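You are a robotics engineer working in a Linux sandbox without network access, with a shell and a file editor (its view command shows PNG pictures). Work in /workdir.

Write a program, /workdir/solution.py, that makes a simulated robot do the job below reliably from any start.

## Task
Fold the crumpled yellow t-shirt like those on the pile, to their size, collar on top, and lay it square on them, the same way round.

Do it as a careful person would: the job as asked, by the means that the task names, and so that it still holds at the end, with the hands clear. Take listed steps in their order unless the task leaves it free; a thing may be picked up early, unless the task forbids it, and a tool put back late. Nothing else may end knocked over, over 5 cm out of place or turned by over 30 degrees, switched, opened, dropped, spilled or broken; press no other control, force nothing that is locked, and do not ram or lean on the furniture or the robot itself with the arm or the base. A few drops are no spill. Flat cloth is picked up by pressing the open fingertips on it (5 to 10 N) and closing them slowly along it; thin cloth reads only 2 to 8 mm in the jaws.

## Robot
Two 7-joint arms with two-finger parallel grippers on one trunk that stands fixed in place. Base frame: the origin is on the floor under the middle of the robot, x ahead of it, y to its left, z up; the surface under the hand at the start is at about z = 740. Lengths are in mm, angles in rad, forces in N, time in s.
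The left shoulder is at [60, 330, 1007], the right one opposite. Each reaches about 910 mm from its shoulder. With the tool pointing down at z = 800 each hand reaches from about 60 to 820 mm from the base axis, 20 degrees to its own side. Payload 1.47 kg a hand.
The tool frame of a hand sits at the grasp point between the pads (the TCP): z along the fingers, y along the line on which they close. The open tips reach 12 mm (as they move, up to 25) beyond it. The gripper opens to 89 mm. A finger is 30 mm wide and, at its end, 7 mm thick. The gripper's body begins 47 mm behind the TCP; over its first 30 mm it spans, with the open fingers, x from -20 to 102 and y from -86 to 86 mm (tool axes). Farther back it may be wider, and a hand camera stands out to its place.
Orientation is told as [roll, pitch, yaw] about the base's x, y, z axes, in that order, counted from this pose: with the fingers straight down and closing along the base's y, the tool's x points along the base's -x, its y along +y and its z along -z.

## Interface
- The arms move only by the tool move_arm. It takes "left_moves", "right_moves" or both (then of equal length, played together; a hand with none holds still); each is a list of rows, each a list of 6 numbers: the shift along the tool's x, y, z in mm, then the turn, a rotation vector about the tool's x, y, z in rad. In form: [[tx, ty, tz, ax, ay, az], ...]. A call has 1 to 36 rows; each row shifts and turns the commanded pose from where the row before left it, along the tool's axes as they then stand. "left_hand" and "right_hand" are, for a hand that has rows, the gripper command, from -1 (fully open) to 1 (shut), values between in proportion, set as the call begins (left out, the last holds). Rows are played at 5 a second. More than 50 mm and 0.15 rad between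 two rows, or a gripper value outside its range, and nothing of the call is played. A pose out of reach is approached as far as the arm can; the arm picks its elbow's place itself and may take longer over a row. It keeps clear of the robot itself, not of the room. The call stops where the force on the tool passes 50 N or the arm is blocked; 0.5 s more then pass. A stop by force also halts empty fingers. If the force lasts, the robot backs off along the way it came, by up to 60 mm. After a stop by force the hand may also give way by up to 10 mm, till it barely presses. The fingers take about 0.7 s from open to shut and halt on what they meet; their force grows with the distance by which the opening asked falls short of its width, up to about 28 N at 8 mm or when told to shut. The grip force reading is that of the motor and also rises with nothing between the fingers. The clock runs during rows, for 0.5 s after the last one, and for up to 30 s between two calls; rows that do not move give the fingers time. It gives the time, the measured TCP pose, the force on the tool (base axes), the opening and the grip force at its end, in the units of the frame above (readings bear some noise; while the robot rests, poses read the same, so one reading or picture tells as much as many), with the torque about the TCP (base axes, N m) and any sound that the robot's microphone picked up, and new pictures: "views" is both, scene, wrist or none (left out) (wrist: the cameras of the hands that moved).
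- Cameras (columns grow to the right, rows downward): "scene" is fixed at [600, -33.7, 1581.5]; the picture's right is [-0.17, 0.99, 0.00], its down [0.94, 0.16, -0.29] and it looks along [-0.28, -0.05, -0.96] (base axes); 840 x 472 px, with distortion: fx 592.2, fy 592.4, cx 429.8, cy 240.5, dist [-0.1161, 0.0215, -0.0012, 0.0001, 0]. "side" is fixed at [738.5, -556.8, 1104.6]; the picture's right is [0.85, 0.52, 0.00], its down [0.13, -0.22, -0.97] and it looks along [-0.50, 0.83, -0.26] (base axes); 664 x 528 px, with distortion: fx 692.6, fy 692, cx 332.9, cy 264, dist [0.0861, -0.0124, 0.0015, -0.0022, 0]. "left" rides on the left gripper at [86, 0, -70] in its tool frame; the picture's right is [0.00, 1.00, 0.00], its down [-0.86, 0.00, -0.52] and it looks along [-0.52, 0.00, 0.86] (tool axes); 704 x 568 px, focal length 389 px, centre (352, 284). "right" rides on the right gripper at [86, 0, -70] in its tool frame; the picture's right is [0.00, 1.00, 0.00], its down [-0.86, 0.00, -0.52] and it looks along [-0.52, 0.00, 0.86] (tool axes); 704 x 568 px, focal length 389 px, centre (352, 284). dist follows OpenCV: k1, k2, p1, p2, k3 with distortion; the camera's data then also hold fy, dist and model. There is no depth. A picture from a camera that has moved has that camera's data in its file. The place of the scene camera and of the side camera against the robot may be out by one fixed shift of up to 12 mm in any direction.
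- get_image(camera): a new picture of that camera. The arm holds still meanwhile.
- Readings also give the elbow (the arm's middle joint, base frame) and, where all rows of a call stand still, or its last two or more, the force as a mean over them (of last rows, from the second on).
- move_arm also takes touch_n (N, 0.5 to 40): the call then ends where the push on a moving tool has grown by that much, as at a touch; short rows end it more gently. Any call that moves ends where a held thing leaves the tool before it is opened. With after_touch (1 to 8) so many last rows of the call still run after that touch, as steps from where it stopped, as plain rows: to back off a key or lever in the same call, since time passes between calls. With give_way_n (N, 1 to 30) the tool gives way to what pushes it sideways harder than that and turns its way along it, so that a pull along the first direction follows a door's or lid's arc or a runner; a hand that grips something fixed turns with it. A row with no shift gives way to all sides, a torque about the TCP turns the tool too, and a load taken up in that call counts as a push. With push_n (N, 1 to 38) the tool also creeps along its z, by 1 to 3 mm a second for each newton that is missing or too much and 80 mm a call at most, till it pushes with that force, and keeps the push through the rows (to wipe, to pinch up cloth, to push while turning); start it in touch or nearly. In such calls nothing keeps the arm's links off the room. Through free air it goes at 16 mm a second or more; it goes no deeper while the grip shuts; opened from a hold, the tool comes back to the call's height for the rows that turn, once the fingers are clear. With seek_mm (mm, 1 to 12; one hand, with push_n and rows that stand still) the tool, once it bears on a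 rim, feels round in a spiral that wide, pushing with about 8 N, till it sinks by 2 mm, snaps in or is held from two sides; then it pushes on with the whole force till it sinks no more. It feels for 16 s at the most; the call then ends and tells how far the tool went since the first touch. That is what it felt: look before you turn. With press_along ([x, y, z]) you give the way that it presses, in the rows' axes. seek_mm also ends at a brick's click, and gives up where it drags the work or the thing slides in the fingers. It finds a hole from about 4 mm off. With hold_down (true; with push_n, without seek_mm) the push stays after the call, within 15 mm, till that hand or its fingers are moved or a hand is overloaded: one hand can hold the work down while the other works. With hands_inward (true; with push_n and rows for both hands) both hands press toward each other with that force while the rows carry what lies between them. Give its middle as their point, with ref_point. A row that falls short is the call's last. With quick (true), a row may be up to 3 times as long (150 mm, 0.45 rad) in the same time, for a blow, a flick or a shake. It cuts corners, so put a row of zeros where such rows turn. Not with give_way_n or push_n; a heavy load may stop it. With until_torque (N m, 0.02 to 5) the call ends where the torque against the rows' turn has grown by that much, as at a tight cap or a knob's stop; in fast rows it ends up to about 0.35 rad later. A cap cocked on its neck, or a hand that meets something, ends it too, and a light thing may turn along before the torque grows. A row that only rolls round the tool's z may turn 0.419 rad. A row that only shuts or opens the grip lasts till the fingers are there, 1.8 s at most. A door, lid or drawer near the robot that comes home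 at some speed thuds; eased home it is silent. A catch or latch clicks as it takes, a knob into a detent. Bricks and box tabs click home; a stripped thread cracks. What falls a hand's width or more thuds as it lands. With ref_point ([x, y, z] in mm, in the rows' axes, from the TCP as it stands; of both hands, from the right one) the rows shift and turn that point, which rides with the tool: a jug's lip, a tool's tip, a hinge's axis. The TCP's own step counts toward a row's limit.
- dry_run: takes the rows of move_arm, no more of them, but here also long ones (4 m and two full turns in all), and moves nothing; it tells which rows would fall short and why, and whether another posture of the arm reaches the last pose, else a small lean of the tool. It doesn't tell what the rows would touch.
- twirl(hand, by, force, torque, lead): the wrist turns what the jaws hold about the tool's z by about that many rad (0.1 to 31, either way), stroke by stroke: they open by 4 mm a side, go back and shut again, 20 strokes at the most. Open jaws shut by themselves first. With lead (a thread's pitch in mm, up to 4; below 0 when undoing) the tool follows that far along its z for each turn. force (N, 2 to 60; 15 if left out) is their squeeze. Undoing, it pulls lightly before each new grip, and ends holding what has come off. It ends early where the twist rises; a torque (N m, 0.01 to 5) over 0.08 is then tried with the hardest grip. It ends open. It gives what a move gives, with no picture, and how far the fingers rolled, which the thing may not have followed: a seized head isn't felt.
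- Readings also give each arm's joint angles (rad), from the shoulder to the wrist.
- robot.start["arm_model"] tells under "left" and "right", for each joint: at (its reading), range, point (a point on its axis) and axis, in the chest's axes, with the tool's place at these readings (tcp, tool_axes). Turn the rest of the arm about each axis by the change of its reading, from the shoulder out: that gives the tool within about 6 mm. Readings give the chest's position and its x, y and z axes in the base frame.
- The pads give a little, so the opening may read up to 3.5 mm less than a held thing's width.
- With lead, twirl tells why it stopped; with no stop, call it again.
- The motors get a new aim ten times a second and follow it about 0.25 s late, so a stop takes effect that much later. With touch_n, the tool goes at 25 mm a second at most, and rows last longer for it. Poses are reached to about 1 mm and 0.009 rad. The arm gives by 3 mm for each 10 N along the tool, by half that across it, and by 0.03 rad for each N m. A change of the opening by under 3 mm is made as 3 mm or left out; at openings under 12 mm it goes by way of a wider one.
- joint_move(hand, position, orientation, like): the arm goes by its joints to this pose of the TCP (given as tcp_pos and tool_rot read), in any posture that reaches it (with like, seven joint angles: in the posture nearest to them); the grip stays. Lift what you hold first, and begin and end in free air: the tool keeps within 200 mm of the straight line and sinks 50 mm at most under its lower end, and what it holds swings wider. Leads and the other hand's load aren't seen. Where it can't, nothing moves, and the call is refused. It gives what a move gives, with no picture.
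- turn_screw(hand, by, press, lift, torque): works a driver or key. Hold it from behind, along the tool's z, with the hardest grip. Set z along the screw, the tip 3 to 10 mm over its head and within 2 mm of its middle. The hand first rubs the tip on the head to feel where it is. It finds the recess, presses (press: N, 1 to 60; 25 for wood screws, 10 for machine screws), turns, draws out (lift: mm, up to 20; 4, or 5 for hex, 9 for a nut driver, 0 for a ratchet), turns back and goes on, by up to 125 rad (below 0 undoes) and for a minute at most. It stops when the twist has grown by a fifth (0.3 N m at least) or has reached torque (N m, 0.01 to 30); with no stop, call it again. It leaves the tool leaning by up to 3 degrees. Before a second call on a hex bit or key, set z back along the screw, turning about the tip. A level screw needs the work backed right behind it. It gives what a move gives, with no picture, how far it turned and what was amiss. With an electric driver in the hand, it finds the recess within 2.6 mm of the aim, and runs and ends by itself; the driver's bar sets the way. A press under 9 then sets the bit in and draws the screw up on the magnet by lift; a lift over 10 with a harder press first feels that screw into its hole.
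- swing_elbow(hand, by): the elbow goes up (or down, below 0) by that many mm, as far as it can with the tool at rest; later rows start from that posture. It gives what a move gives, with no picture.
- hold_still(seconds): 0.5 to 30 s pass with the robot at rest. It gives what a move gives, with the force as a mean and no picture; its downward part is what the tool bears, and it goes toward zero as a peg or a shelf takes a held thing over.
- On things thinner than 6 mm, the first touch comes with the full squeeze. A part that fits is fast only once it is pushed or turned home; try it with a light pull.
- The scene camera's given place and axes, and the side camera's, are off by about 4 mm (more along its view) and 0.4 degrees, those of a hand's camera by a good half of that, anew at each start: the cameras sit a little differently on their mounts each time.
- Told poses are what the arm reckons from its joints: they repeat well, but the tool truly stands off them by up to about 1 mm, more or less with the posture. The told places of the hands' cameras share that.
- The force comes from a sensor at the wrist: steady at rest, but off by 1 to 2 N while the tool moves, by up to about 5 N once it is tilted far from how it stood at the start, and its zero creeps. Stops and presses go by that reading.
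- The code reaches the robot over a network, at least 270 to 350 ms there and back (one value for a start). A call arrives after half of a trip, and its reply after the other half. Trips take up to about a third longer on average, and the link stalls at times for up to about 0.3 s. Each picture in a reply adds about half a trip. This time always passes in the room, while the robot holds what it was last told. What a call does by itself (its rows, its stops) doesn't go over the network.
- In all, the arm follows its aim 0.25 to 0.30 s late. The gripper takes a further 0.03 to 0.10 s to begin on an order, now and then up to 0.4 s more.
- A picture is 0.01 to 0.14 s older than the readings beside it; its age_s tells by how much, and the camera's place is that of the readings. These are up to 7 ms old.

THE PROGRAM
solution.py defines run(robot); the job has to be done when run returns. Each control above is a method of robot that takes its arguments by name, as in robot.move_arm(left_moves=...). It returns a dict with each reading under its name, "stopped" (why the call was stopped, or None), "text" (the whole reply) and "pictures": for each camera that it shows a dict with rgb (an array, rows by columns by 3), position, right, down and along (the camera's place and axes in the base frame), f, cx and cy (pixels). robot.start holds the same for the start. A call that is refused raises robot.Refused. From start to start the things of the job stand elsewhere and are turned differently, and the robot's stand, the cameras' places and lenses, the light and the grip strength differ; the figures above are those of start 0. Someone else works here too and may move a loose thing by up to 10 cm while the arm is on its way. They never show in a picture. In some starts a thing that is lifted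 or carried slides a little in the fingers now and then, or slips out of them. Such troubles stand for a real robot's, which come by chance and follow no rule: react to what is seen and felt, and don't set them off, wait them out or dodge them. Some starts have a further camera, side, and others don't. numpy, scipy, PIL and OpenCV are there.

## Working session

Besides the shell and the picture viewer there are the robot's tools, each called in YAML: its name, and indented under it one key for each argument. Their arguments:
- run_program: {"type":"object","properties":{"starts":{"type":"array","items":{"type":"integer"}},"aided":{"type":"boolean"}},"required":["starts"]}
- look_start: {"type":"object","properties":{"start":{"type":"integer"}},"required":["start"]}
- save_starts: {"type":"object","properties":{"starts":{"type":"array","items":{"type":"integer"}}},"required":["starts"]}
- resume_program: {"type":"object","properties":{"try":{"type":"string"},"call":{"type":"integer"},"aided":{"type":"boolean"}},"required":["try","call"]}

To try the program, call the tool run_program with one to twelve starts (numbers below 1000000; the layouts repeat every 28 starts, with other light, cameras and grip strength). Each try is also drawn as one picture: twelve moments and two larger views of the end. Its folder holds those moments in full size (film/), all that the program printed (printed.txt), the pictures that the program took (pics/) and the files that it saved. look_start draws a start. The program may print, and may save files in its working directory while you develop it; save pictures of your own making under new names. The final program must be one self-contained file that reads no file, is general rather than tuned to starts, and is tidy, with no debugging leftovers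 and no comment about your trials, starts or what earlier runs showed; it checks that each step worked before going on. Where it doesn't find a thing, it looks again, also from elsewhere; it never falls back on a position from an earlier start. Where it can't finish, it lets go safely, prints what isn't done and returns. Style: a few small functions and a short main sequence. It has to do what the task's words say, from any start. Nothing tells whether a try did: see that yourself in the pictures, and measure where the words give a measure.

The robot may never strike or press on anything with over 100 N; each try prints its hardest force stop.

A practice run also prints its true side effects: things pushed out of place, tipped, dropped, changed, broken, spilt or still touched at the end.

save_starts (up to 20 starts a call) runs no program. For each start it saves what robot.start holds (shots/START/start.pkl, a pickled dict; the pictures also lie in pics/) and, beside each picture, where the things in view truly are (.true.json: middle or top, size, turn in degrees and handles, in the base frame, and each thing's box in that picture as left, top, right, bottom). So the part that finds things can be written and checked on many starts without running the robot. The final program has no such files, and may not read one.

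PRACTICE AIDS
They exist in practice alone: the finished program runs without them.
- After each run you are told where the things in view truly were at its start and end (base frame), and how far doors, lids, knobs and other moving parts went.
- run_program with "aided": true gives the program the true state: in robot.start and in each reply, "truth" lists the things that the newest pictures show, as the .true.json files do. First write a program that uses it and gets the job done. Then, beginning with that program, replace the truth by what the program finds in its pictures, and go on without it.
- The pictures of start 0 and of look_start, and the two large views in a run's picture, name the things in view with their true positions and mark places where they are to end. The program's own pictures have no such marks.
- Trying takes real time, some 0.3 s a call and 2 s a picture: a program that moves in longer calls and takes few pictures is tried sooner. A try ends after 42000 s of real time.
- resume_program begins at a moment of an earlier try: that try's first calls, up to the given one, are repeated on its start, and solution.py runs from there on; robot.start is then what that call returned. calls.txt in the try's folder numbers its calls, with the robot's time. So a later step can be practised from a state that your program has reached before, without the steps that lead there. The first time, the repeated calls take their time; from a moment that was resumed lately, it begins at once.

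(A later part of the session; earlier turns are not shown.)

View /tmp/a.png

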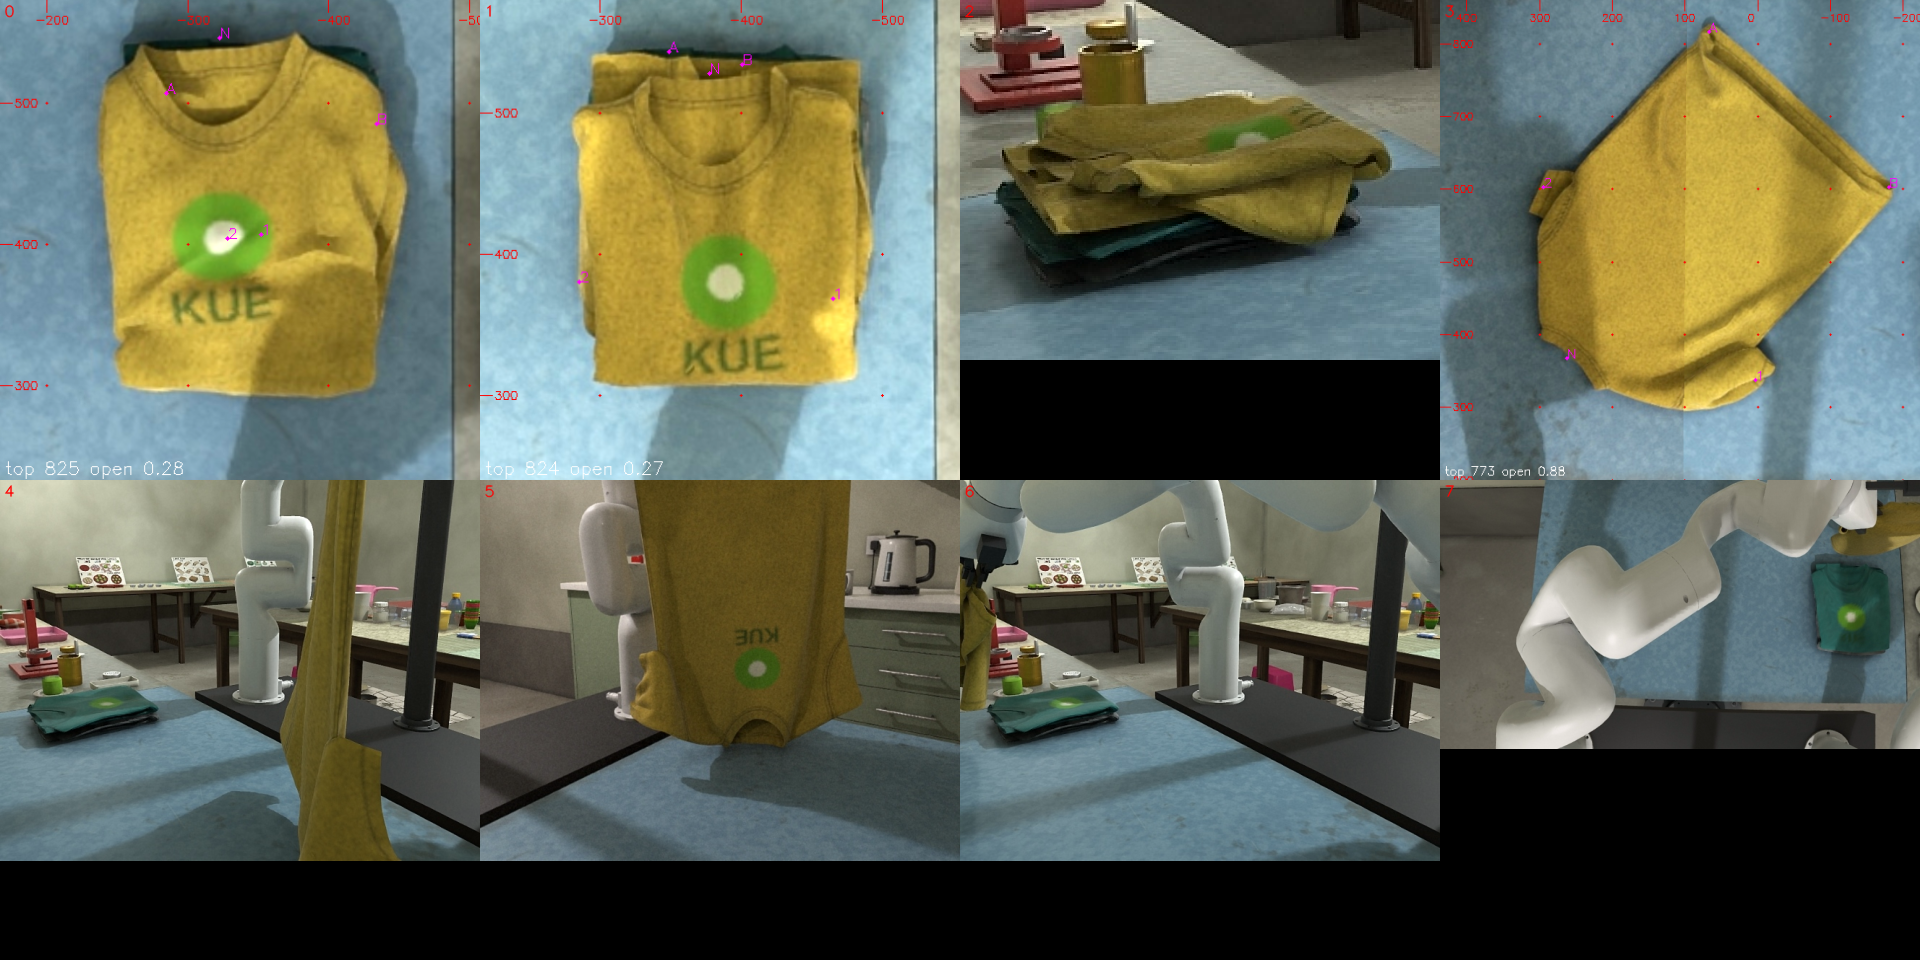

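```bash
cd /workdir; ls dev runs | head -120; wc -l dev/*.py
```

```text
dev:
bang.sh
e1.py
e2.py
e3.py
e4.py
e5.py
e6.py
e7.py
geo.py
lib0.py
lib1.py
lib2.py
mk.sh
mont.py
show.py
tv.py
vis.py
vis2.py
zoom.py

runs:
003_start0
004_start0
004_start1
004_start12
004_start5
005_start0
005_start1
005_start12
005_start4
005_start5
005_start8
006_start0
006_start1
006_start10
006_start11
006_start2
006_start3
006_start4
006_start5
006_start6
006_start7
006_start8
006_start9
007_start0
007_start1
007_start11
007_start12
007_start16
007_start17
007_start19
007_start2
007_start24
007_start5
007_start6
007_start8
008_start0
008_start1
008_start11
008_start12
008_start16
008_start17
008_start19
008_start2
008_start24
008_start5
008_start6
008_start8
009_start0
009_start1
009_start11
009_start12
009_start16
009_start17
009_start19
009_start2
009_start24
009_start5
009_start6
009_start8
010_start0
010_start1
010_start11
010_start16
010_start17
010_start2
011_start0
011_start1
011_start11
011_start16
011_start17
011_start2
012_start0
012_start1
012_start11
012_start12
012_start16
012_start17
012_start19
012_start2
012_start24
012_start5
012_start6
012_start8
013_start0
013_start1
013_start17
013_start2
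014_start0
014_start1
014_start11
014_start12
014_start16
014_start17
014_start19
014_start2
014_start24
014_start5
014_start6
   12 dev/e1.py
   32 dev/e2.py
   54 dev/e3.py
  137 dev/e4.py
  142 dev/e5.py
  163 dev/e6.py
  179 dev/e7.py
   27 dev/geo.py
   65 dev/lib0.py
  111 dev/lib1.py
  146 dev/lib2.py
   16 dev/mont.py
   38 dev/show.py
   10 dev/tv.py
   60 dev/vis.py
  103 dev/vis2.py
   20 dev/zoom.py
 1315 total
```

```bash
cd /workdir; cat dev/lib2.py
```

```text
import time, pickle, json, os, re
import numpy as np, cv2
from scipy import ndimage, optimize
from scipy.spatial.transform import Rotation as Rot

HANDS = ("left", "right")
SIDE = {"left": 1, "right": -1}
FLIP = np.diag([1.0, -1.0, -1.0])
TABLE = 740.0
TIP = 25.0
PI = np.pi
LOG = open('log.txt', 'a')
def log(*a): print(*a, file=LOG, flush=True)
START = int((re.findall(r'start(\d+)', os.getcwd()) or [0])[0])
GHOST = False

def U(a): return np.array([np.cos(a), np.sin(a)])
def ang(v): return float(np.arctan2(v[1], v[0]))
def UP(z): return np.array([0, 0, z, 0, 0, 0.0])
def near_to(a, ref, period=2 * PI): return a + period * np.round((ref - a) / period)
def radial(h, p): return ang([p[0] - 60, p[1] - 330 * SIDE[h]])

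def frame(pose):
    """pose = tip x,y,z, heading, lean, roll -> TCP, R"""
    x, y, z, head, lean, roll = pose
    R = Rot.from_euler("ZXY", [head, roll, -lean]).as_matrix() @ FLIP
    return np.array([x, y, z]) - TIP * R[:, 2], R

def angles(R):
    head, roll, pitch = Rot.from_matrix(R @ FLIP).as_euler("ZXY")
    return head, -pitch, roll

def P(x, y, z, head=0.0, lean=0.0, roll=0.0):
    return np.array([x, y, z, head, lean, roll], float)

def slack(h, pose):
    p, R = frame(pose); z = R[:, 2]
    d = p - 247 * z - np.array([60, 330 * SIDE[h], 1007.0])
    a = d @ z; r = np.linalg.norm(d - a * z)
    return 649 - np.hypot(a, r - 76)

def fit(h, pose, axes=(4, 5)):
    pose = pose.copy(); margin = np.clip(0.25 * (pose[2] - TABLE) - 4, 10, 32)
    pose[3] = np.clip(pose[3], radial(h, pose) - 2.85, radial(h, pose) + 2.85)
    for _ in range(40):
        now = slack(h, pose); lack = np.clip(now, margin, 445) - now
        if abs(lack) < 0.5: break
        g = np.array([100 * (slack(h, pose + 0.01 * np.eye(6)[i]) - now) if i in axes else 0 for i in range(6)])
        size = np.linalg.norm(g)
        if size < 25: break
        pose += np.clip(lack / size, -0.05, 0.05) * g / size
    return pose

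def subdivide(paths, steps, turn):
    """paths: hands x stations x 6"""
    out, limits = [paths[:, 0]], []
    for a, b, step in zip(paths.swapaxes(0, 1), paths.swapaxes(0, 1)[1:], steps):
        swing = max((Rot.from_matrix(frame(p)[1].T @ frame(q)[1])).magnitude() for p, q in zip(a, b))
        swing = max(swing, np.linalg.norm((b - a)[:, 3:], axis=1).max())
        way = np.linalg.norm((b - a)[:, :3], axis=1).max() + TIP * np.linalg.norm((b - a)[:, 4:], axis=1).max()
        n = int(np.ceil(max(way / step, swing / turn, 0.5)))
        out += list(np.linspace(a, b, n + 1)[1:]); limits += [step] * n
    return np.stack(out, 1), limits

def grip_value(mm): return float(np.clip(1 - 2 * mm / 89, -1, 1))

class Bot:
    def __init__(s, robot):
        s.r = robot; s.last = dict(robot.start); s.t0 = time.time(); s.n = 0; s.k = 0
        s.pose = {}; s.truth = {}
        s.take(robot.start)
        for h in HANDS: s.sync(h)
    def take(s, rep):
        for t in rep.get('truth') or []: s.truth[t['name'].replace('folded ', '').split()[0]] = t
    def sync(s, h):
        R = Rot.from_euler("xyz", s.last[h + "_tool_rot"]).as_matrix() @ np.diag([-1.0, 1.0, -1.0])
        p = np.array(s.last[h + "_tcp_pos"]) + TIP * R[:, 2]
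        head, lean, roll = angles(R)
        s.pose[h] = P(*p, near_to(head, radial(h, p) + SIDE[h] * s.last[h + "_joint angles"][6]), lean, roll)
    def note(s, rep, what="", hands=HANDS):
        s.last.update(rep); s.n += 1; L = s.last; s.take(rep)
        log(f"[{s.n}] {what} t={L['t']} real={time.time()-s.t0:.0f}",
            *[f"| {h[0]} {np.round(s.pose[h][:3]).astype(int).tolist()} {np.round(s.pose[h][3:],2).tolist()} F{L[h+'_ft_force']} o{L[h+'_opening']}" + (f" J{L[h+'_joint angles']}" if GHOST else '') for h in hands])
        extra = [l for l in rep.get('text', '').split('\n') if not l.startswith(('left_', 'right_', 't:', 'chest')) and 'joints allow' not in l and 'so far' not in l]
        if extra: log('      !', ' / '.join(extra)[:400])
        y = s.truth.get('yellow')
        if y and not GHOST: log('      truth', np.array(y['own_corners']).astype(int).tolist(), 'neck', np.array(y['neck']).astype(int).tolist(), 'top', y['top_z'], 'open', y['lies_open'])
        return rep
    def go(s, left=None, right=None, step=48, turn=0.14, grip=None, rest=0, what="", **kw):
        goals = {h: np.atleast_2d(g) for h, g in (("left", left), ("right", right)) if g is not None}
        way = np.array([[s.pose[h], *g] for h, g in goals.items()])
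        way, steps = subdivide(way, np.broadcast_to(step, way.shape[1] - 1), 0.9 * turn)
        way = np.array([[w[0], *(fit(h, q) if np.abs(q - w[0]).max() > 1e-6 else q for q in w[1:])] for h, w in zip(goals, way)])
        way, _ = subdivide(way, np.minimum(1.25 * np.array(steps), 49.5), 0.148)
        paths = {h: list(w) + [w[-1]] * rest for h, w in zip(goals, way)}
        N = len(next(iter(paths.values()))) - 1; views = kw.pop('views', None)
        for a in range(0, N, 36):
            args = {}
            for h in goals:
                fr = [frame(q) for q in paths[h][a:a + 37]]
                args[h + "_moves"] = [[*map(float, R.T @ (q - p)), *map(float, Rot.from_matrix(R.T @ Q).as_rotvec())] for (p, R), (q, Q) in zip(fr, fr[1:])]
                g = grip.get(h) if isinstance(grip, dict) else grip
                if g is not None: args[h + "_hand"] = grip_value(g)
                s.pose[h] = paths[h][min(a + 36, N)].copy()
            if views and a + 36 >= N: args['views'] = views
            rep = s.r.move_arm(**args, **kw); s.last.update(rep)
            if 'out of reach' in rep['text'] and not rep['stopped']: rep['stopped'] = 'short'
            for h in goals:
                if rep["stopped"] or 'push_n' in kw or np.linalg.norm(frame(s.pose[h])[0] - rep[h + "_tcp_pos"]) > 6: s.sync(h)
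            s.note(rep, what, goals)
            if rep["stopped"]: break
        return rep
    def unwind(s, h, pose):
        J = s.last[h + "_joint angles"]
        if abs(J[2]) < 1.2 and abs(J[4]) < 1.6 and abs(J[0] + SIDE[h] * radial(h, s.pose[h])) < 1.0: return
        p, R = frame(pose); r = radial(h, pose)
        like = [-SIDE[h] * r, 0, -0.2, 1.4, 0.1, 1.6, float(SIDE[h] * (pose[3] - r))]
        try: rep = s.r.joint_move(hand=h, position=p.tolist(), orientation=Rot.from_matrix(R @ np.diag([-1.0, 1.0, -1.0])).as_euler("xyz").tolist(), like=like)
        except s.r.Refused as e: log('      ! unwind refused', e); return
        s.last.update(rep); s.sync(h); s.note(rep, 'unwind', [h])
    def still(s, hands, n=2, **kw):
        return s.go(**{h: s.pose[h] for h in hands}, rest=n - 1, **kw)
    def save(s, rep, name):
        s.k += 1
        pics = {c: dict(p, rgb=cv2.imencode('.jpg', p['rgb'], [1, 97])[1]) for c, p in rep['pictures'].items()}
        pickle.dump(dict(pictures=pics, truth=s.truth, call=s.n, pose=s.pose), open(f'v{s.k:02d}_{name}.pkl', 'wb'))
    def snap(s, name, camera='side'):
        if not GHOST and camera in s.r.start['pictures']: s.n += 1; s.save(s.r.get_image(camera=camera), name)

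def view_pose(h, target, apart=150, lean=0.33):
    """camera looks at the work area from its own side"""
    s = SIDE[h]
    aim = np.array([target[0], target[1] + s * apart, 740.0]); home = np.array([400, s * 250, 1200])
    for k in np.arange(0, 1, 0.04):
        cam = (1 - k) * (aim + [0, 0, 590]) + k * home
        turn = Rot.align_vectors([aim - cam], [[0, 0, -1]])[0].as_matrix()
        R = turn @ frame(P(0, 0, 0, -s * np.pi / 2, lean))[1]
        pose = P(*(cam - R @ [86, 0, -70 - TIP]), *angles(R))
        if slack(h, pose) > 25: break
    return pose

def look(b, c, name, hands=HANDS, apart=150, lean=0.33):
    for h in hands: b.unwind(h, view_pose(h, c, apart, lean))
    rep = b.go(**{h: view_pose(h, c, apart, lean) for h in hands}, grip=89, views=None if GHOST else 'wrist', what='look ' + name)
    if not GHOST: b.save(rep, name)
    return rep
```

```bash
cd /workdir; cat dev/vis2.py
```

```text
CELL = 2.0
GX, GY = np.meshgrid(np.arange(100, 1160, CELL), np.arange(-900, 900, CELL), indexing="ij")
GRID = np.stack([GX, GY], -1).astype(np.float32)
# Half the shirt's outline: mm down from the top of the collar, mm across from the middle.
PATTERN = np.array([(14, 0), (11, 30), (0, 58), (10, 65), (52, 155), (90, 217), (135, 261), (212, 205), (201, 172), (475, 169), (475, 0)], float)
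LENGTH = 475

def top_view(pic, z):
    d = np.dstack([GRID, np.full(GX.shape, z, np.float32)]) - np.float32(pic["position"])
    depth = np.maximum(d @ np.float32(pic["along"]), 1)
    u = pic["cx"] + pic["f"] * (d @ np.float32(pic["right"])) / depth
    v = pic["cy"] + pic["f"] * (d @ np.float32(pic["down"])) / depth
    return cv2.remap(cv2.GaussianBlur(pic["rgb"], (0, 0), 0.7), np.float32(u), np.float32(v), cv2.INTER_LINEAR)

def colours(rgb):
    r, g, b = np.moveaxis(np.log(rgb.astype(np.float32) + 6), -1, 0)
    warm = (r + g) / 2 - b
    return {"yellow": (warm > 0.5) & (g - r < 0.05), "green": (warm > 0.45) & (g - r > 0.15),
            "teal": (g - r > 0.4) & (g - b > -0.03) & (warm < 0.3), "blue": (b - r > 0.12) & (b - g > 0.02)}

def blob(mask, gap=3):
    """largest patch, holes filled"""
    m = cv2.morphologyEx(cv2.medianBlur(np.uint8(mask), 3), cv2.MORPH_CLOSE, np.ones((gap, gap), np.uint8))
    cs = cv2.findContours(m, cv2.RETR_EXTERNAL, cv2.CHAIN_APPROX_NONE)[0]
    out = np.zeros_like(m)
    if cs: cv2.drawContours(out, [max(cs, key=cv2.contourArea)], 0, 1, -1)
    return out > 0

def seen(pics, z):
    return [colours(top_view(p, z)) for c, p in pics.items() if c in HANDS]

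def shirt_mask(pics, z=744):
    views = seen(pics, z)
    yellow = np.any([v["yellow"] for v in views], 0); green = np.any([v["green"] for v in views], 0)
    clear = np.any([v["blue"] | v["teal"] for v in views], 0)
    m = blob((yellow | green) & ~clear)
    return m, m & green

def tip(pts, towards, inset=18):
    p = pts[np.argmax(towards)]
    d = p - pts[np.linalg.norm(pts - p, axis=1) < 55].mean(0); d /= np.linalg.norm(d)
    return p - inset * d, float(np.arctan2(d[1], d[0]))

def find_room(pics):
    views = seen(pics, TABLE + 35)
    teal = blob(np.any([v["teal"] for v in views], 0) & ~np.any([v["blue"] for v in views], 0), 5)
    return cv2.minAreaRect(GRID[teal])

def trace(corners, step=8):
    return np.vstack([np.linspace(a, b, max(1, round(np.linalg.norm(b - a) / step)), endpoint=False) for a, b in zip(corners, corners[1:])])

def place(fit, pts):
    c, s = np.cos(fit[2]), np.sin(fit[2])
    return np.asarray(pts, float) @ np.array([[c, s], [-s, c]]) + fit[:2]

def match(mask, edge, inner):
    """Where a piece of the pattern lies on the outline: (x, y, turn) and each point's miss."""
    m = np.uint8(mask)
    depth = CELL * (cv2.distanceTransform(m, cv2.DIST_L2, 5) - cv2.distanceTransform(1 - m, cv2.DIST_L2, 5))
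    def at(p, order=1): return ndimage.map_coordinates(depth, np.moveaxis((p - GRID[0, 0]) / CELL, -1, 0), order=order, mode="nearest")
    rim = GRID[mask & ~ndimage.binary_erosion(mask)][::3]
    tries = []
    for a in np.radians(np.arange(0, 360, 3)):
        turned = place([0, 0, a], np.vstack([edge, inner]))
        for k in (len(edge) // 4, 3 * len(edge) // 4):
            d = at(rim[:, None] + (turned - turned[k]), 0)
            cost = np.minimum(np.abs(d[:, :len(edge)]), 20).mean(1) + 20 * (d[:, len(edge):] < 0).mean(1)
            tries.append((cost.min(), *(rim[cost.argmin()] - turned[k]), a))
    fits = [optimize.least_squares(lambda f: at(place(f, edge)), t[1:], loss="cauchy", f_scale=3, x_scale=[1, 1, 0.005], diff_step=None) for t in sorted(tries)[:6]]
    best = min(fits, key=lambda f: f.cost)
    return best.x, best.fun

def both(p): return np.vstack([p, p * [1, -1]])

def find_shoulder(mask):
    out = []
    for s in (1, -1):
        edge = trace(np.vstack([PATTERN[3:0:-1] * [1, -1], PATTERN[:8]])) * [1, s]
        f, miss = match(mask, edge, np.array([(60, 0), (80, 100), (140, 190)]) * [1, s])
        out.append((np.minimum(np.abs(miss), 15).mean(), s, f))
    return sorted(out, key=lambda t: t[0])

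def find_body(mask, halves=(169, 169)):
    """halves: how far the cloth reaches on the pattern's + and - side"""
    tops, lows = [], []
    for s, half in zip((1, -1), halves):
        v = min(half, 150) - 10
        tops.append(trace(np.vstack([PATTERN[:4], [10 + (v - 65) * 0.467, v]]), 6) * [1, s])
        lows.append(trace(np.array([(230 if half > 150 else 60, half), (LENGTH, half), (LENGTH, 0)], float), 14) * [1, s])
    f, miss = match(mask, np.vstack(tops + lows), both(np.array([(80., 60), (400, 60)])))
    n = sum(map(len, tops))
    return f, miss[:n], miss[n:]

def find_hem(mask, start=300):
    edge = trace(np.array([(start, 169), (LENGTH, 169), (LENGTH, -169), (start, -169)], float), 12)
    f, miss = match(mask, edge, both(np.array([(start - 60., 120), (420, 100)])))
    return f, np.minimum(np.abs(miss), 20).mean()

def find_top(mask, reach=190):
    half = np.vstack([PATTERN[:5], [52 + (reach - 155) * 0.613, reach]])
    f, miss = match(mask, trace(np.vstack([half[:0:-1] * [1, -1], half]), 6), both(np.array([(80., 60), (160, 100)])))
    return f, np.minimum(np.abs(miss), 20).mean()
```

```bash
cd /workdir; cat dev/e7.py; cat dev/mk.sh dev/bang.sh dev/show.py dev/zoom.py dev/mont.py
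```

```text
PILES={0:(491,-438),1:(491,-338),2:(541,-338),3:(491,-538),4:(541,-488),5:(491,-338),6:(541,-338),7:(441,-88),8:(491,-438),9:(441,-488),10:(491,-638),11:(491,-438),12:(441,-338),13:(591,-438),14:(491,-238),15:(491,-438),16:(541,-388),17:(441,-388),18:(491,-638),19:(491,-438),20:(491,-488),21:(441,-188),22:(441,-288),23:(591,-538),24:(441,-388),25:(491,-438),26:(591,-438),27:(641,-288)}
LAY = np.array([(1.0, 1.04), (0.79, 0.93), (0.54, 0.70), (0.29, 0.38), (0.10, 0.11)])

def pinch_pose(h, xy, head, lean=0.0):
    q = fit(h, P(xy[0], xy[1], TABLE + 8, head, lean), (4,))
    q[2] += 15 * abs(np.sin(q[4]))
    return q

def pinch(b, pose, width=40, push=6):
    b.go(**{h: [fit(h, q + UP(80)), q] for h, q in pose.items()}, grip=width, what='to pinch')
    if GHOST: return True
    for _ in range(3):
        rep = b.still(pose, 3, push_n=push, what='press')
        if all(rep[h + '_ft_force'][2] > 0.5 * push for h in pose): break
    rep = b.still(pose, 1, push_n=push, grip=0, what='shut')
    return all(rep[h + '_opening'] > 1 for h in pose)

def release(b, hands, width=30, back=45):
    b.still(hands, 1, grip=width, what='open')
    out = {h: b.pose[h] - back * np.r_[frame(b.pose[h])[1][:, 2], 0, 0, 0] for h in hands}
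    b.go(**{h: [fit(h, q), fit(h, q + UP(60))] for h, q in out.items()}, what='up')

class Hold:
    """Both hands on one taut line of the cloth."""
    def __init__(s, b, straighten=False):
        s.b = b; s.measure()
        s.offs = {h: b.pose[h][3] - s.angle for h in HANDS}
        if straighten: s.offs = {h: near_to(0, o, PI) for h, o in s.offs.items()}
        s.lean = {h: 0 if straighten else b.pose[h][4] for h in HANDS}
    def measure(s):
        l, r = (s.b.pose[h][:2] for h in HANDS)
        s.mid, s.width, s.angle = (l + r) / 2, np.linalg.norm(l - r), near_to(ang(l - r), PI / 2)
    def at(s, mid, z, angle=None, tilt=0.0):
        angle = s.angle if angle is None else angle
        return {h: fit(h, P(*(mid + SIDE[h] * s.width / 2 * U(angle)), TABLE + z, angle + s.offs[h], s.lean[h], -tilt * np.cos(s.offs[h]))) for h in HANDS}
    def go(s, stations, **kw):
        poses = [s.at(*t) for t in stations]
        return s.b.go(**{h: [p[h] for p in poses] for h in HANDS}, **kw)
    def stretch(s, guess):
        b = s.b
        if GHOST: s.width = guess; return
        b.go(**{h: b.pose[h] + np.r_[SIDE[h] * 130 * U(s.angle), 0, 0, 0, 0] for h in HANDS}, step=5, touch_n=3, what='stretch')
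        s.measure(); s.width -= 5; log('width', s.width)

def spread(b, start, axis, drop, guess, stretch=True, tilt=0.0):
    hold = Hold(b, stretch); across = axis + PI / 2
    if stretch:
        hold.width = min(hold.width, guess - 40)
        b.go(**{h: [b.pose[h] + UP(70 * (b.pose[h][2] < TABLE + 100)), q] for h, q in hold.at(start, drop + 20, across).items()}, what='lift')
        hold.measure(); hold.stretch(guess)
    else:
        hold.width += 3
        hold.go([(hold.mid + 60 * U(hold.angle - PI / 2), drop * 0.5, None), (start, drop + 20, across)], rest=2, what='lift')
    b.snap('hang')
    span = drop + 25
    hold.go([(start + (1 - t) * span * U(axis), z * drop, across, -tilt * (1 - t)) for t, z in LAY[1:]] + [(start + span * U(axis), 14, across, -tilt)], step=40, what='lay')
    release(b, HANDS)

def outline(b, c, name, hands=HANDS, apart=150, lean=0.33):
    rep = look(b, c, name, hands, apart, lean)
    if GHOST: return None, None
    m, g = shirt_mask(rep['pictures']); log('area', m.sum() * 4, 'green', g.sum() * 4)
    return m, g

def line_pinch(b, p, q, width, push=6, heads=(-PI / 2, PI / 2), lean=(0, 0)):
    a = ang(p - q)
    return pinch(b, {h: pinch_pose(h, xy, near_to(a, ref, PI), l) for h, xy, ref, l in zip(HANDS, (p, q), heads, lean)}, width, push)

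def by_y(pts): return sorted(pts, key=lambda p: -p[1])

def fold_under(b, body, s, half, tilt, width):
    p, q = by_y(place(body, [(10 + (half - 65) * 0.467 + 17, s * half), (LENGTH - 17, s * half)]))
    if not line_pinch(b, p, q, width, heads=(A, A)): return False
    hold = Hold(b); hold.width += 3
    out = s * U(body[2] + PI / 2); t = -tilt * np.sign(out @ U(hold.angle - PI / 2)); m = hold.mid
    hold.go([(m - 30 * out, 75, None, 0), (m - 110 * out, 160, None, t / 2), (m - 185 * out, 165, None, t)], step=35, rest=1, what='fold up'); b.snap('tent')
    hold.go([(m - 140 * out, 140, None, t), (m - 75 * out, 70, None, t), (m - 30 * out, 24, None, t), (m - 2 * out, 17, None, t)], step=25, what='fold down')
    release(b, HANDS)
    return True

def fold_over(b, origin, out, low, tilt):
    """Turn what the hands hold over the line through origin; out points from it to the hands."""
    path = {}
    for h in HANDS:
        q = b.pose[h]; r = (q[:2] - origin) @ out; foot = q[:2] - r * out; sign = np.sign(out @ U(q[3] + PI / 2))
        path[h] = [P(*(foot + r * np.cos(a) * out), TABLE + 8 + 0.85 * r * np.sin(a) + (low - 8) * a / PI, q[3], q[4], sign * tilt * np.clip(2 * a / PI - 0.6, -0.3, 1) * min(1, a * 3)) for a in np.linspace(0, PI, 9)[1:]]
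    b.go(**path, step=25, what='fold over'); b.snap('over')
    release(b, HANDS)

def take_sleeves(b, pts, near, yc, extra):
    first = tip(pts, np.linalg.norm(pts - pts.mean(0), axis=1) + 0.1 * pts[:, 1]) if not GHOST else (np.array(b.truth['yellow']['own_corners'][3][:2]), 1.5)
    b.go(right=P(380, min(yc - 400, -300), 1100, 0.8, 0.2))
    if not pinch(b, {'left': pinch_pose('left', first[0], near_to(first[1], 0))}): return False
    a = 0.6; p0 = np.array([max(near + 80, 320), yc - 120]); p1 = p0 + 560 * U(a)
    b.go(left=[b.pose['left'] + UP(100), fit('left', P(*p0, 740 + 600, extra - 0.1, 1.0))], rest=2, what='lift')
    b.go(left=[fit('left', P(*(p0 + t * (p1 - p0)), 740 + z, hd, l)) for t, z, hd, l in ((0.33, 555, 0.2 + extra, 1), (0.66, 480, 0.4 + extra, 1), (1, 370, 0.2, 0.85))], step=40, what='drag')
    m, _ = outline(b, p1 - 230 * U(a), 'tail', ['right'], 230, 0.6)
    if not GHOST: pts = GRID[m]
    tail = (p1 - 230 * U(a), a + PI) if GHOST else tip(pts, pts @ U(a + PI + 0.4))
    q = pinch_pose('right', tail[0], near_to(tail[1], 0.8, PI), 0.25)
    b.go(right=q + [-40, -130, 130, 0, 0, 0], what='come')
    return pinch(b, {'right': q})

A = -0.72
def run(robot):
    global TABLE
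    b = Bot(robot); k = ORDER.index(START) if START in ORDER else START
    down = k % 2; tilt = (0.0, 0.5)[k // 2 % 2]; wide = (100, 140)[k // 4 % 2]; turned = START in (0, 6, 8, 11, 16, 19)
    log('variant', dict(down=down, tilt=tilt, wide=wide, turned=turned))
    m, _ = shirt_mask(robot.start['pictures'])
    rep = look(b, (520, GRID[m].mean(0)[1] - 100), 'start')
    if GHOST: pile = np.array(PILES[START % 28], float); TABLE = 830
    else: rect = find_room(rep['pictures']); pile = np.array(rect[0]); log(rect); m = shirt_mask(rep['pictures'])[0]
    near = pile[0] - 251; yc = float(np.clip(0, pile[1] + 440, pile[1] + 550)); c = np.array([max(near + 305, 535), yc]); ax = U(A); x0 = max(near + 50, 290)
    for attempt in range(2):
        if take_sleeves(b, GRID[m], near, yc - 30, 0.2): spread(b, np.array([x0 + 20, yc]), 0, 355, 470)
        else: release(b, HANDS)
        m, g = outline(b, c, 'laid')
        if GHOST: hem = np.array([x0 + 510, yc, PI]); break
        hem, miss = find_hem(m, 320); log('hem', hem, miss)
        if miss < 5 and np.cos(hem[2]) < -0.7: break
    else: return
    if not line_pinch(b, *by_y(place(hem, [(LENGTH - 17, -152), (LENGTH - 17, 152)])), 30): return
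    spread(b, c - 255 * ax, A, 460, 0, False)
    m, g = outline(b, c, 'back')
    if GHOST: body = np.r_[c - 237 * ax, A]
    else:
        body, top, low = find_body(m); log('body', body, np.abs(top).mean(), np.abs(low).mean())
        if np.abs(top).mean() > 15 or np.cos(body[2] - A) < 0.9: return
    if down:
        for s, halves in ((1, (105, 169)), (-1, (105, 105))):
            if GHOST: sleeve = place(body, (135, s * 243))
            else:
                pts = GRID[m]; u = (pts - body[:2]) @ U(body[2]); pts = pts[u < 230]
                sleeve = tip(pts, pts @ (s * U(body[2] + PI / 2) - 0.3 * U(body[2])), 17)[0]
            if not line_pinch(b, sleeve, place(body, (LENGTH - 17, s * 152)), 30, heads=(A, A)): return
            fold_over(b, place(body, (0, s * 105)), s * U(body[2] + PI / 2), 24, tilt)
            m, g = outline(b, c, 'fold')
            if not GHOST: body, top, low = find_body(m, halves); log('body', body, np.abs(top).mean(), np.abs(low).mean())
        if not line_pinch(b, *by_y(place(body, [(38, -86), (38, 86)])), 36, 7, (A - PI / 2, A + PI / 2), (0.3, 0.3)): return
        fold_over(b, place(body, (LENGTH / 2 - 4, 0)), -U(body[2]), 40, 0.3 + tilt * 0.6)
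        m, g = outline(b, c, 'packet')
        u0, v0, v1 = LENGTH / 2 + 20, -105, 105
    else:
        u = 10 + (wide - 65) * 0.467 + 17
        if not line_pinch(b, *by_y(place(body, [(u, -wide), (u, wide)])), 30, 6, (A - PI / 2, A + PI / 2), (0.3, 0.3)): return
        spread(b, c - 255 * ax, A, LENGTH - u, 0, False, tilt)
        m, g = outline(b, c, 'flat')
        if GHOST: body = np.r_[c + 237 * ax, A + PI]
        else:
            body, top, low = find_body(m); log('body', body, np.abs(top).mean(), np.abs(low).mean())
            if np.abs(top).mean() > 15 or np.abs(low).mean() > 15 or np.cos(body[2] - A) > -0.9: return
        for s, halves in ((1, (105, 169)), (-1, (105, 105))):
            if not fold_under(b, body, s, 103, tilt, 30): return
            m, g = outline(b, c, 'fold')
            if not GHOST: body, top, low = find_body(m, halves); log('body', body, np.abs(top).mean(), np.abs(low).mean())
        u0, v0, v1 = LENGTH / 2, -105, 105
    if not GHOST:
        u, v = (GRID[m] - body[:2]) @ U(body[2]), (GRID[m] - body[:2]) @ U(body[2] + PI / 2)
        u0 = np.percentile(u, 1) + 20 if down else (np.percentile(u, 0.2) + np.percentile(u, 99)) / 2
        v0, v1 = np.percentile(v[np.abs(u - u0) < 15], [0.5, 99.5]); log('spine', u0, v0, v1)
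    p, q = by_y(place(body, [(u0, v0 + 17), (u0, v1 - 17)]))
    b.go(right=P(q[0] - 60, q[1] - 100, 1000, A - PI / 2 + 0.5, 0))
    if not line_pinch(b, p, q, 44, 7, (A - PI / 2, A - PI / 2), (0.6, -0.1)): return
    hold = Hold(b); hold.width += 3; m0 = hold.mid; TOP = 41 - 60 * GHOST
    shift = 100.0 * down * ax
    hold.go([(m0 + 0.2 * shift, 90, None), (m0 + 0.6 * shift, 190, None), (m0 + shift, 300, None)], step=30, rest=2, what='spine up'); b.snap('spine')
    corner = pile + [-108, hold.width / 2]; turn = 0.5 * turned
    def station(t, z, a, tl=0.0):
        left = corner + 70 * np.array([np.sin(a), 1 - np.cos(a)]) + (250 - 15 * turned) * t * U(a)
        return left - hold.width / 2 * U(PI / 2 + a), TOP + z, PI / 2 + a, tl
    hold.go([station(1, 262, turn)], step=30, turn=0.11, rest=3, what='carry'); b.snap('carry'); b.snap('carry2', 'scene')
    hold.go([station(t, 8 + z * 224, turn, tilt * 0.6 * (1 - t)) for t, z in LAY] + [station(0, 26, turn * f, tilt * 0.6) for f in (1, 0.5, 0)[:1 + 2 * turned]], step=25, turn=0.09, what='lay on')
    release(b, HANDS, 36)
    b.go(left=[b.pose['left'] + [0, 100, 80, 0, 0, 0], P(480, max(pile[1] + 450, 50), 1100, -PI / 2, 0.3)])
    look(b, pile, 'end', ['right'], 0); b.snap('end')

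ORDER = [0, 1, 2, 5, 6, 8, 11, 12, 16, 17, 19, 24]
#!/bin/bash
cat /workdir/dev/lib2.py /workdir/dev/vis2.py $1 > /workdir/solution.py
if [ "$2" = ghost ]; then echo "GHOST = True" >> /workdir/solution.py; fi
for d in /workdir/runs/$1_*; do grep -B1 -E '^ +!' $d/log.txt | grep -v '^--' | sed -E 's/F\[[^]]*\] o[0-9.]+//g; s/real=[0-9]+//' | cut -c1-${3:-250} | head -${2:-4} | sed "s/^/${d##*start}: /"; done
import sys,glob,os,re
sys.path.insert(0,'/workdir/dev')
from geo import *
from mont import mont
def mosaic(d,x,y,s=1.0,z=743):
    pics=[p for c,p in d['pictures'].items() if c in('left','right')]
    acc=None
    X,Y=np.meshgrid(np.arange(x[1],x[0],-s),np.arange(y[1],y[0],-s),indexing='ij')
    best=np.full(X.shape,-1e9); out=np.zeros(X.shape+(3,),np.uint8)
    for p in pics:
        uv=project(p,np.stack([X,Y,np.full_like(X,z)],-1)).astype(np.float32)
        im=cv2.remap(p['rgb'],uv[...,0],uv[...,1],cv2.INTER_LINEAR)
        ok=(uv[...,0]>0)&(uv[...,0]<703)&(uv[...,1]>0)&(uv[...,1]<567)
        fing=(uv[...,1]>345)&(abs(uv[...,0]-352)>135)
        sc=np.where(ok,-np.hypot(X-p['position'][0],Y-p['position'][1])-2000*fing,-1e9)
        m=sc>best; out[m]=im[m]; best=np.maximum(best,sc)
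    return out
def lp(f):
    d=pickle.load(open(f,'rb'))
    for p in d['pictures'].values():
        if p['rgb'].ndim<3: p['rgb']=cv2.imdecode(p['rgb'],1)
    return d
def panel(f,s=1.6):
    d=lp(f)
    if not any(c in d['pictures'] for c in('left','right')):
        return list(d['pictures'].values())[0]['rgb'][:,:,::-1].copy()
    st=int(re.search(r'start(\d+)',f).group(1))%28
    px,py=PILE[st]; x=(px-290,px+370); y=(py-130,py+800)
    im=grid(mosaic(d,x,y,s),x,y,s)
    t=(d.get('truth') or {}).get('yellow')
    if t:
        for i,p in enumerate(t['own_corners']+[t['neck']]):
            c=(int((y[1]-p[1])/s),int((x[1]-p[0])/s)); cv2.circle(im,c,3,(255,0,255),-1); cv2.putText(im,'AB12N'[i],c,0,0.5,(255,0,255),1)
    return im[:,:,::-1].copy()
PILE={0:(491,-438),1:(491,-338),2:(541,-338),3:(491,-538),4:(541,-488),5:(491,-338),6:(541,-338),7:(441,-88),8:(491,-438),9:(441,-488),10:(491,-638),11:(491,-438),12:(441,-338),13:(591,-438),14:(491,-238),15:(491,-438),16:(541,-388),17:(441,-388),18:(491,-638),19:(491,-438),20:(491,-488),21:(441,-188),22:(441,-288),23:(591,-538),24:(441,-388),25:(491,-438),26:(591,-438),27:(641,-288)}
if __name__=='__main__':
    fs=sys.argv[4:]
    mont([panel(f) for f in fs],sys.argv[1],int(sys.argv[2]),int(sys.argv[3]),[f.replace('runs/','')[:-4] for f in fs])
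import sys
sys.path.insert(0,'/workdir/dev')
from show import *
def zoom(f,half=300,s=1.0,z=745):
    d=lp(f)
    if not any(c in d['pictures'] for c in('left','right')): return list(d['pictures'].values())[0]['rgb'][:,:,::-1].copy()
    t=d['truth']['yellow']; c=t['centre']
    if c[2]>785: z=805
    x=(c[0]-half,c[0]+half); y=(c[1]-half,c[1]+half)
    p=min([p for k,p in d['pictures'].items() if k in('left','right')],key=lambda p:abs(p['position'][1]-c[1]))
    im=mosaic(d,x,y,s,z) if half>200 else ortho(p,z,x,y,s)
    im=np.clip(im*(170/np.percentile(im[...,0],97)*1.25),0,255).astype(np.uint8)
    im=grid(im,x,y,s)
    for i,p in enumerate(t['own_corners']+[t['neck']]):
        q=(int((y[1]-p[1])/s),int((x[1]-p[0])/s)); cv2.circle(im,q,2,(255,0,255),-1); cv2.putText(im,'AB12N'[i],q,0,0.5,(255,0,255),1)
    cv2.putText(im,f"top {t['top_z']:.0f} open {t['lies_open']}",(5,im.shape[0]-6),0,0.5/s**.5,(255,255,255),1)
    return im[:,:,::-1].copy()
if __name__=='__main__':
    half=int(sys.argv[4]); w=int(sys.argv[3]); fs=sys.argv[5:]
    mont([zoom(f,half,2*half/w) for f in fs],sys.argv[1],int(sys.argv[2]),w,[f.replace('runs/','')[:-4] for f in fs])
import sys,cv2,numpy as np
def mont(files,out,cols=4,w=480,labels=None):
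    ims=[]
    for i,f in enumerate(files):
        im=cv2.imread(f) if isinstance(f,str) else f
        h=int(im.shape[0]*w/im.shape[1])
        im=cv2.resize(im,(w,h),interpolation=cv2.INTER_AREA)
        lab=labels[i] if labels else (f if isinstance(f,str) else str(i))
        cv2.putText(im,str(lab)[-40:],(4,16),cv2.FONT_HERSHEY_SIMPLEX,0.5,(0,0,255),1,cv2.LINE_AA)
        ims.append(im)
    H=max(i.shape[0] for i in ims)
    ims=[np.pad(i,((0,H-i.shape[0]),(0,0),(0,0))) for i in ims]
    while len(ims)%cols: ims.append(np.zeros_like(ims[0]))
    cv2.imwrite(out,np.vstack([np.hstack(ims[i:i+cols]) for i in range(0,len(ims),cols)]))
if __name__=='__main__':
    mont(sys.argv[4:],sys.argv[1],int(sys.argv[2]),int(sys.argv[3]))
```

```bash
cd /workdir; ls runs/014_start12 runs/014_start24 runs/014_start0; ls runs/012_start0; cat dev/geo.py; cat runs/014_start12/calls.txt | tail -5
```

```text
runs/014_start0:
calls.txt
film
film.png
log.txt
pics
printed.txt
solution.py
v01_start.pkl
v02_tail.pkl
v03_hang.pkl
v04_laid.pkl
v05_hang.pkl
v06_back.pkl
v07_hang.pkl
v08_flat.pkl

runs/014_start12:
calls.txt
film
film.png
log.txt
pics
printed.txt
solution.py
v01_start.pkl
v02_tail.pkl
v03_hang.pkl
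v04_laid.pkl
v05_hang.pkl
v06_back.pkl
v07_over.pkl
v08_fold.pkl
v09_over.pkl
v10_fold.pkl
v11_over.pkl
v12_packet.pkl
v13_spine.pkl
v14_carry.pkl
v15_carry2.pkl
v16_end.pkl
v17_end.pkl

runs/014_start24:
calls.txt
film
film.png
log.txt
pics
printed.txt
solution.py
v01_start.pkl
v02_tail.pkl
v03_hang.pkl
v04_laid.pkl
v05_hang.pkl
v06_back.pkl
v07_over.pkl
v08_fold.pkl
v09_over.pkl
v10_fold.pkl
v11_over.pkl
v12_packet.pkl
v13_spine.pkl
v14_carry.pkl
v15_carry2.pkl
v16_end.pkl
v17_end.pkl
calls.txt
film
film.png
log.txt
pics
printed.txt
solution.py
v01_start.pkl
v02_tail.pkl
v03_hang.pkl
v04_ridge.pkl
v05_laid.pkl
import numpy as np, cv2, json, pickle
def load(png):
    c=json.load(open(png[:-4]+'.json'))
    c={k:(np.array(v) if isinstance(v,list) else v) for k,v in c.items()}
    c['rgb']=cv2.imread(png)[:,:,::-1].copy(); return c
def project(c,P):
    d=np.asarray(P,float)-c['position']; z=d@c['along']
    zz=np.where(z>1,z,np.nan)
    x=d@c['right']/zz; y=d@c['down']/zz
    if 'dist' in c:
        k1,k2,p1,p2,k3=c['dist']; r=x*x+y*y; g=1+k1*r+k2*r*r+k3*r**3
        g=np.where(r<1.2,g,np.nan)
        x,y=x*g+2*p1*x*y+p2*(r+2*x*x), y*g+p1*(r+2*y*y)+2*p2*x*y
    return np.nan_to_num(np.stack([c['cx']+c['f']*x,c['cy']+c.get('fy',c['f'])*y],-1),nan=-99)
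def ortho(c,z=742,x=(150,1100),y=(-800,600),s=1.0):
    # rows: x decreasing (far at top); cols: y decreasing (left at left)
    X,Y=np.meshgrid(np.arange(x[1],x[0],-s),np.arange(y[1],y[0],-s),indexing='ij')
    uv=project(c,np.stack([X,Y,np.full_like(X,z)],-1)).astype(np.float32)
    return cv2.remap(c['rgb'],uv[...,0],uv[...,1],cv2.INTER_LINEAR)
def grid(im,x,y,s=1.0,d=100):
    im=im.copy()
    for v in range(int(np.ceil(x[0]/d))*d,int(x[1]),d):
        r=int((x[1]-v)/s); cv2.line(im,(0,r),(12,r),(255,0,0),1); cv2.putText(im,str(v),(14,r+4),0,0.4,(255,0,0),1)
        for w in range(int(np.ceil(y[0]/d))*d,int(y[1]),d): cv2.circle(im,(int((y[1]-w)/s),r),1,(255,0,0),-1)
    for w in range(int(np.ceil(y[0]/d))*d,int(y[1]),d):
        c=int((y[1]-w)/s); cv2.line(im,(c,0),(c,12),(255,0,0),1); cv2.putText(im,str(w),(c-12,24),0,0.4,(255,0,0),1)
    return im
69 207.4 s move_arm
70 209.1 s move_arm
71 212.4 s move_arm
72 218.3 s move_arm
73 218.7 s get_image
```

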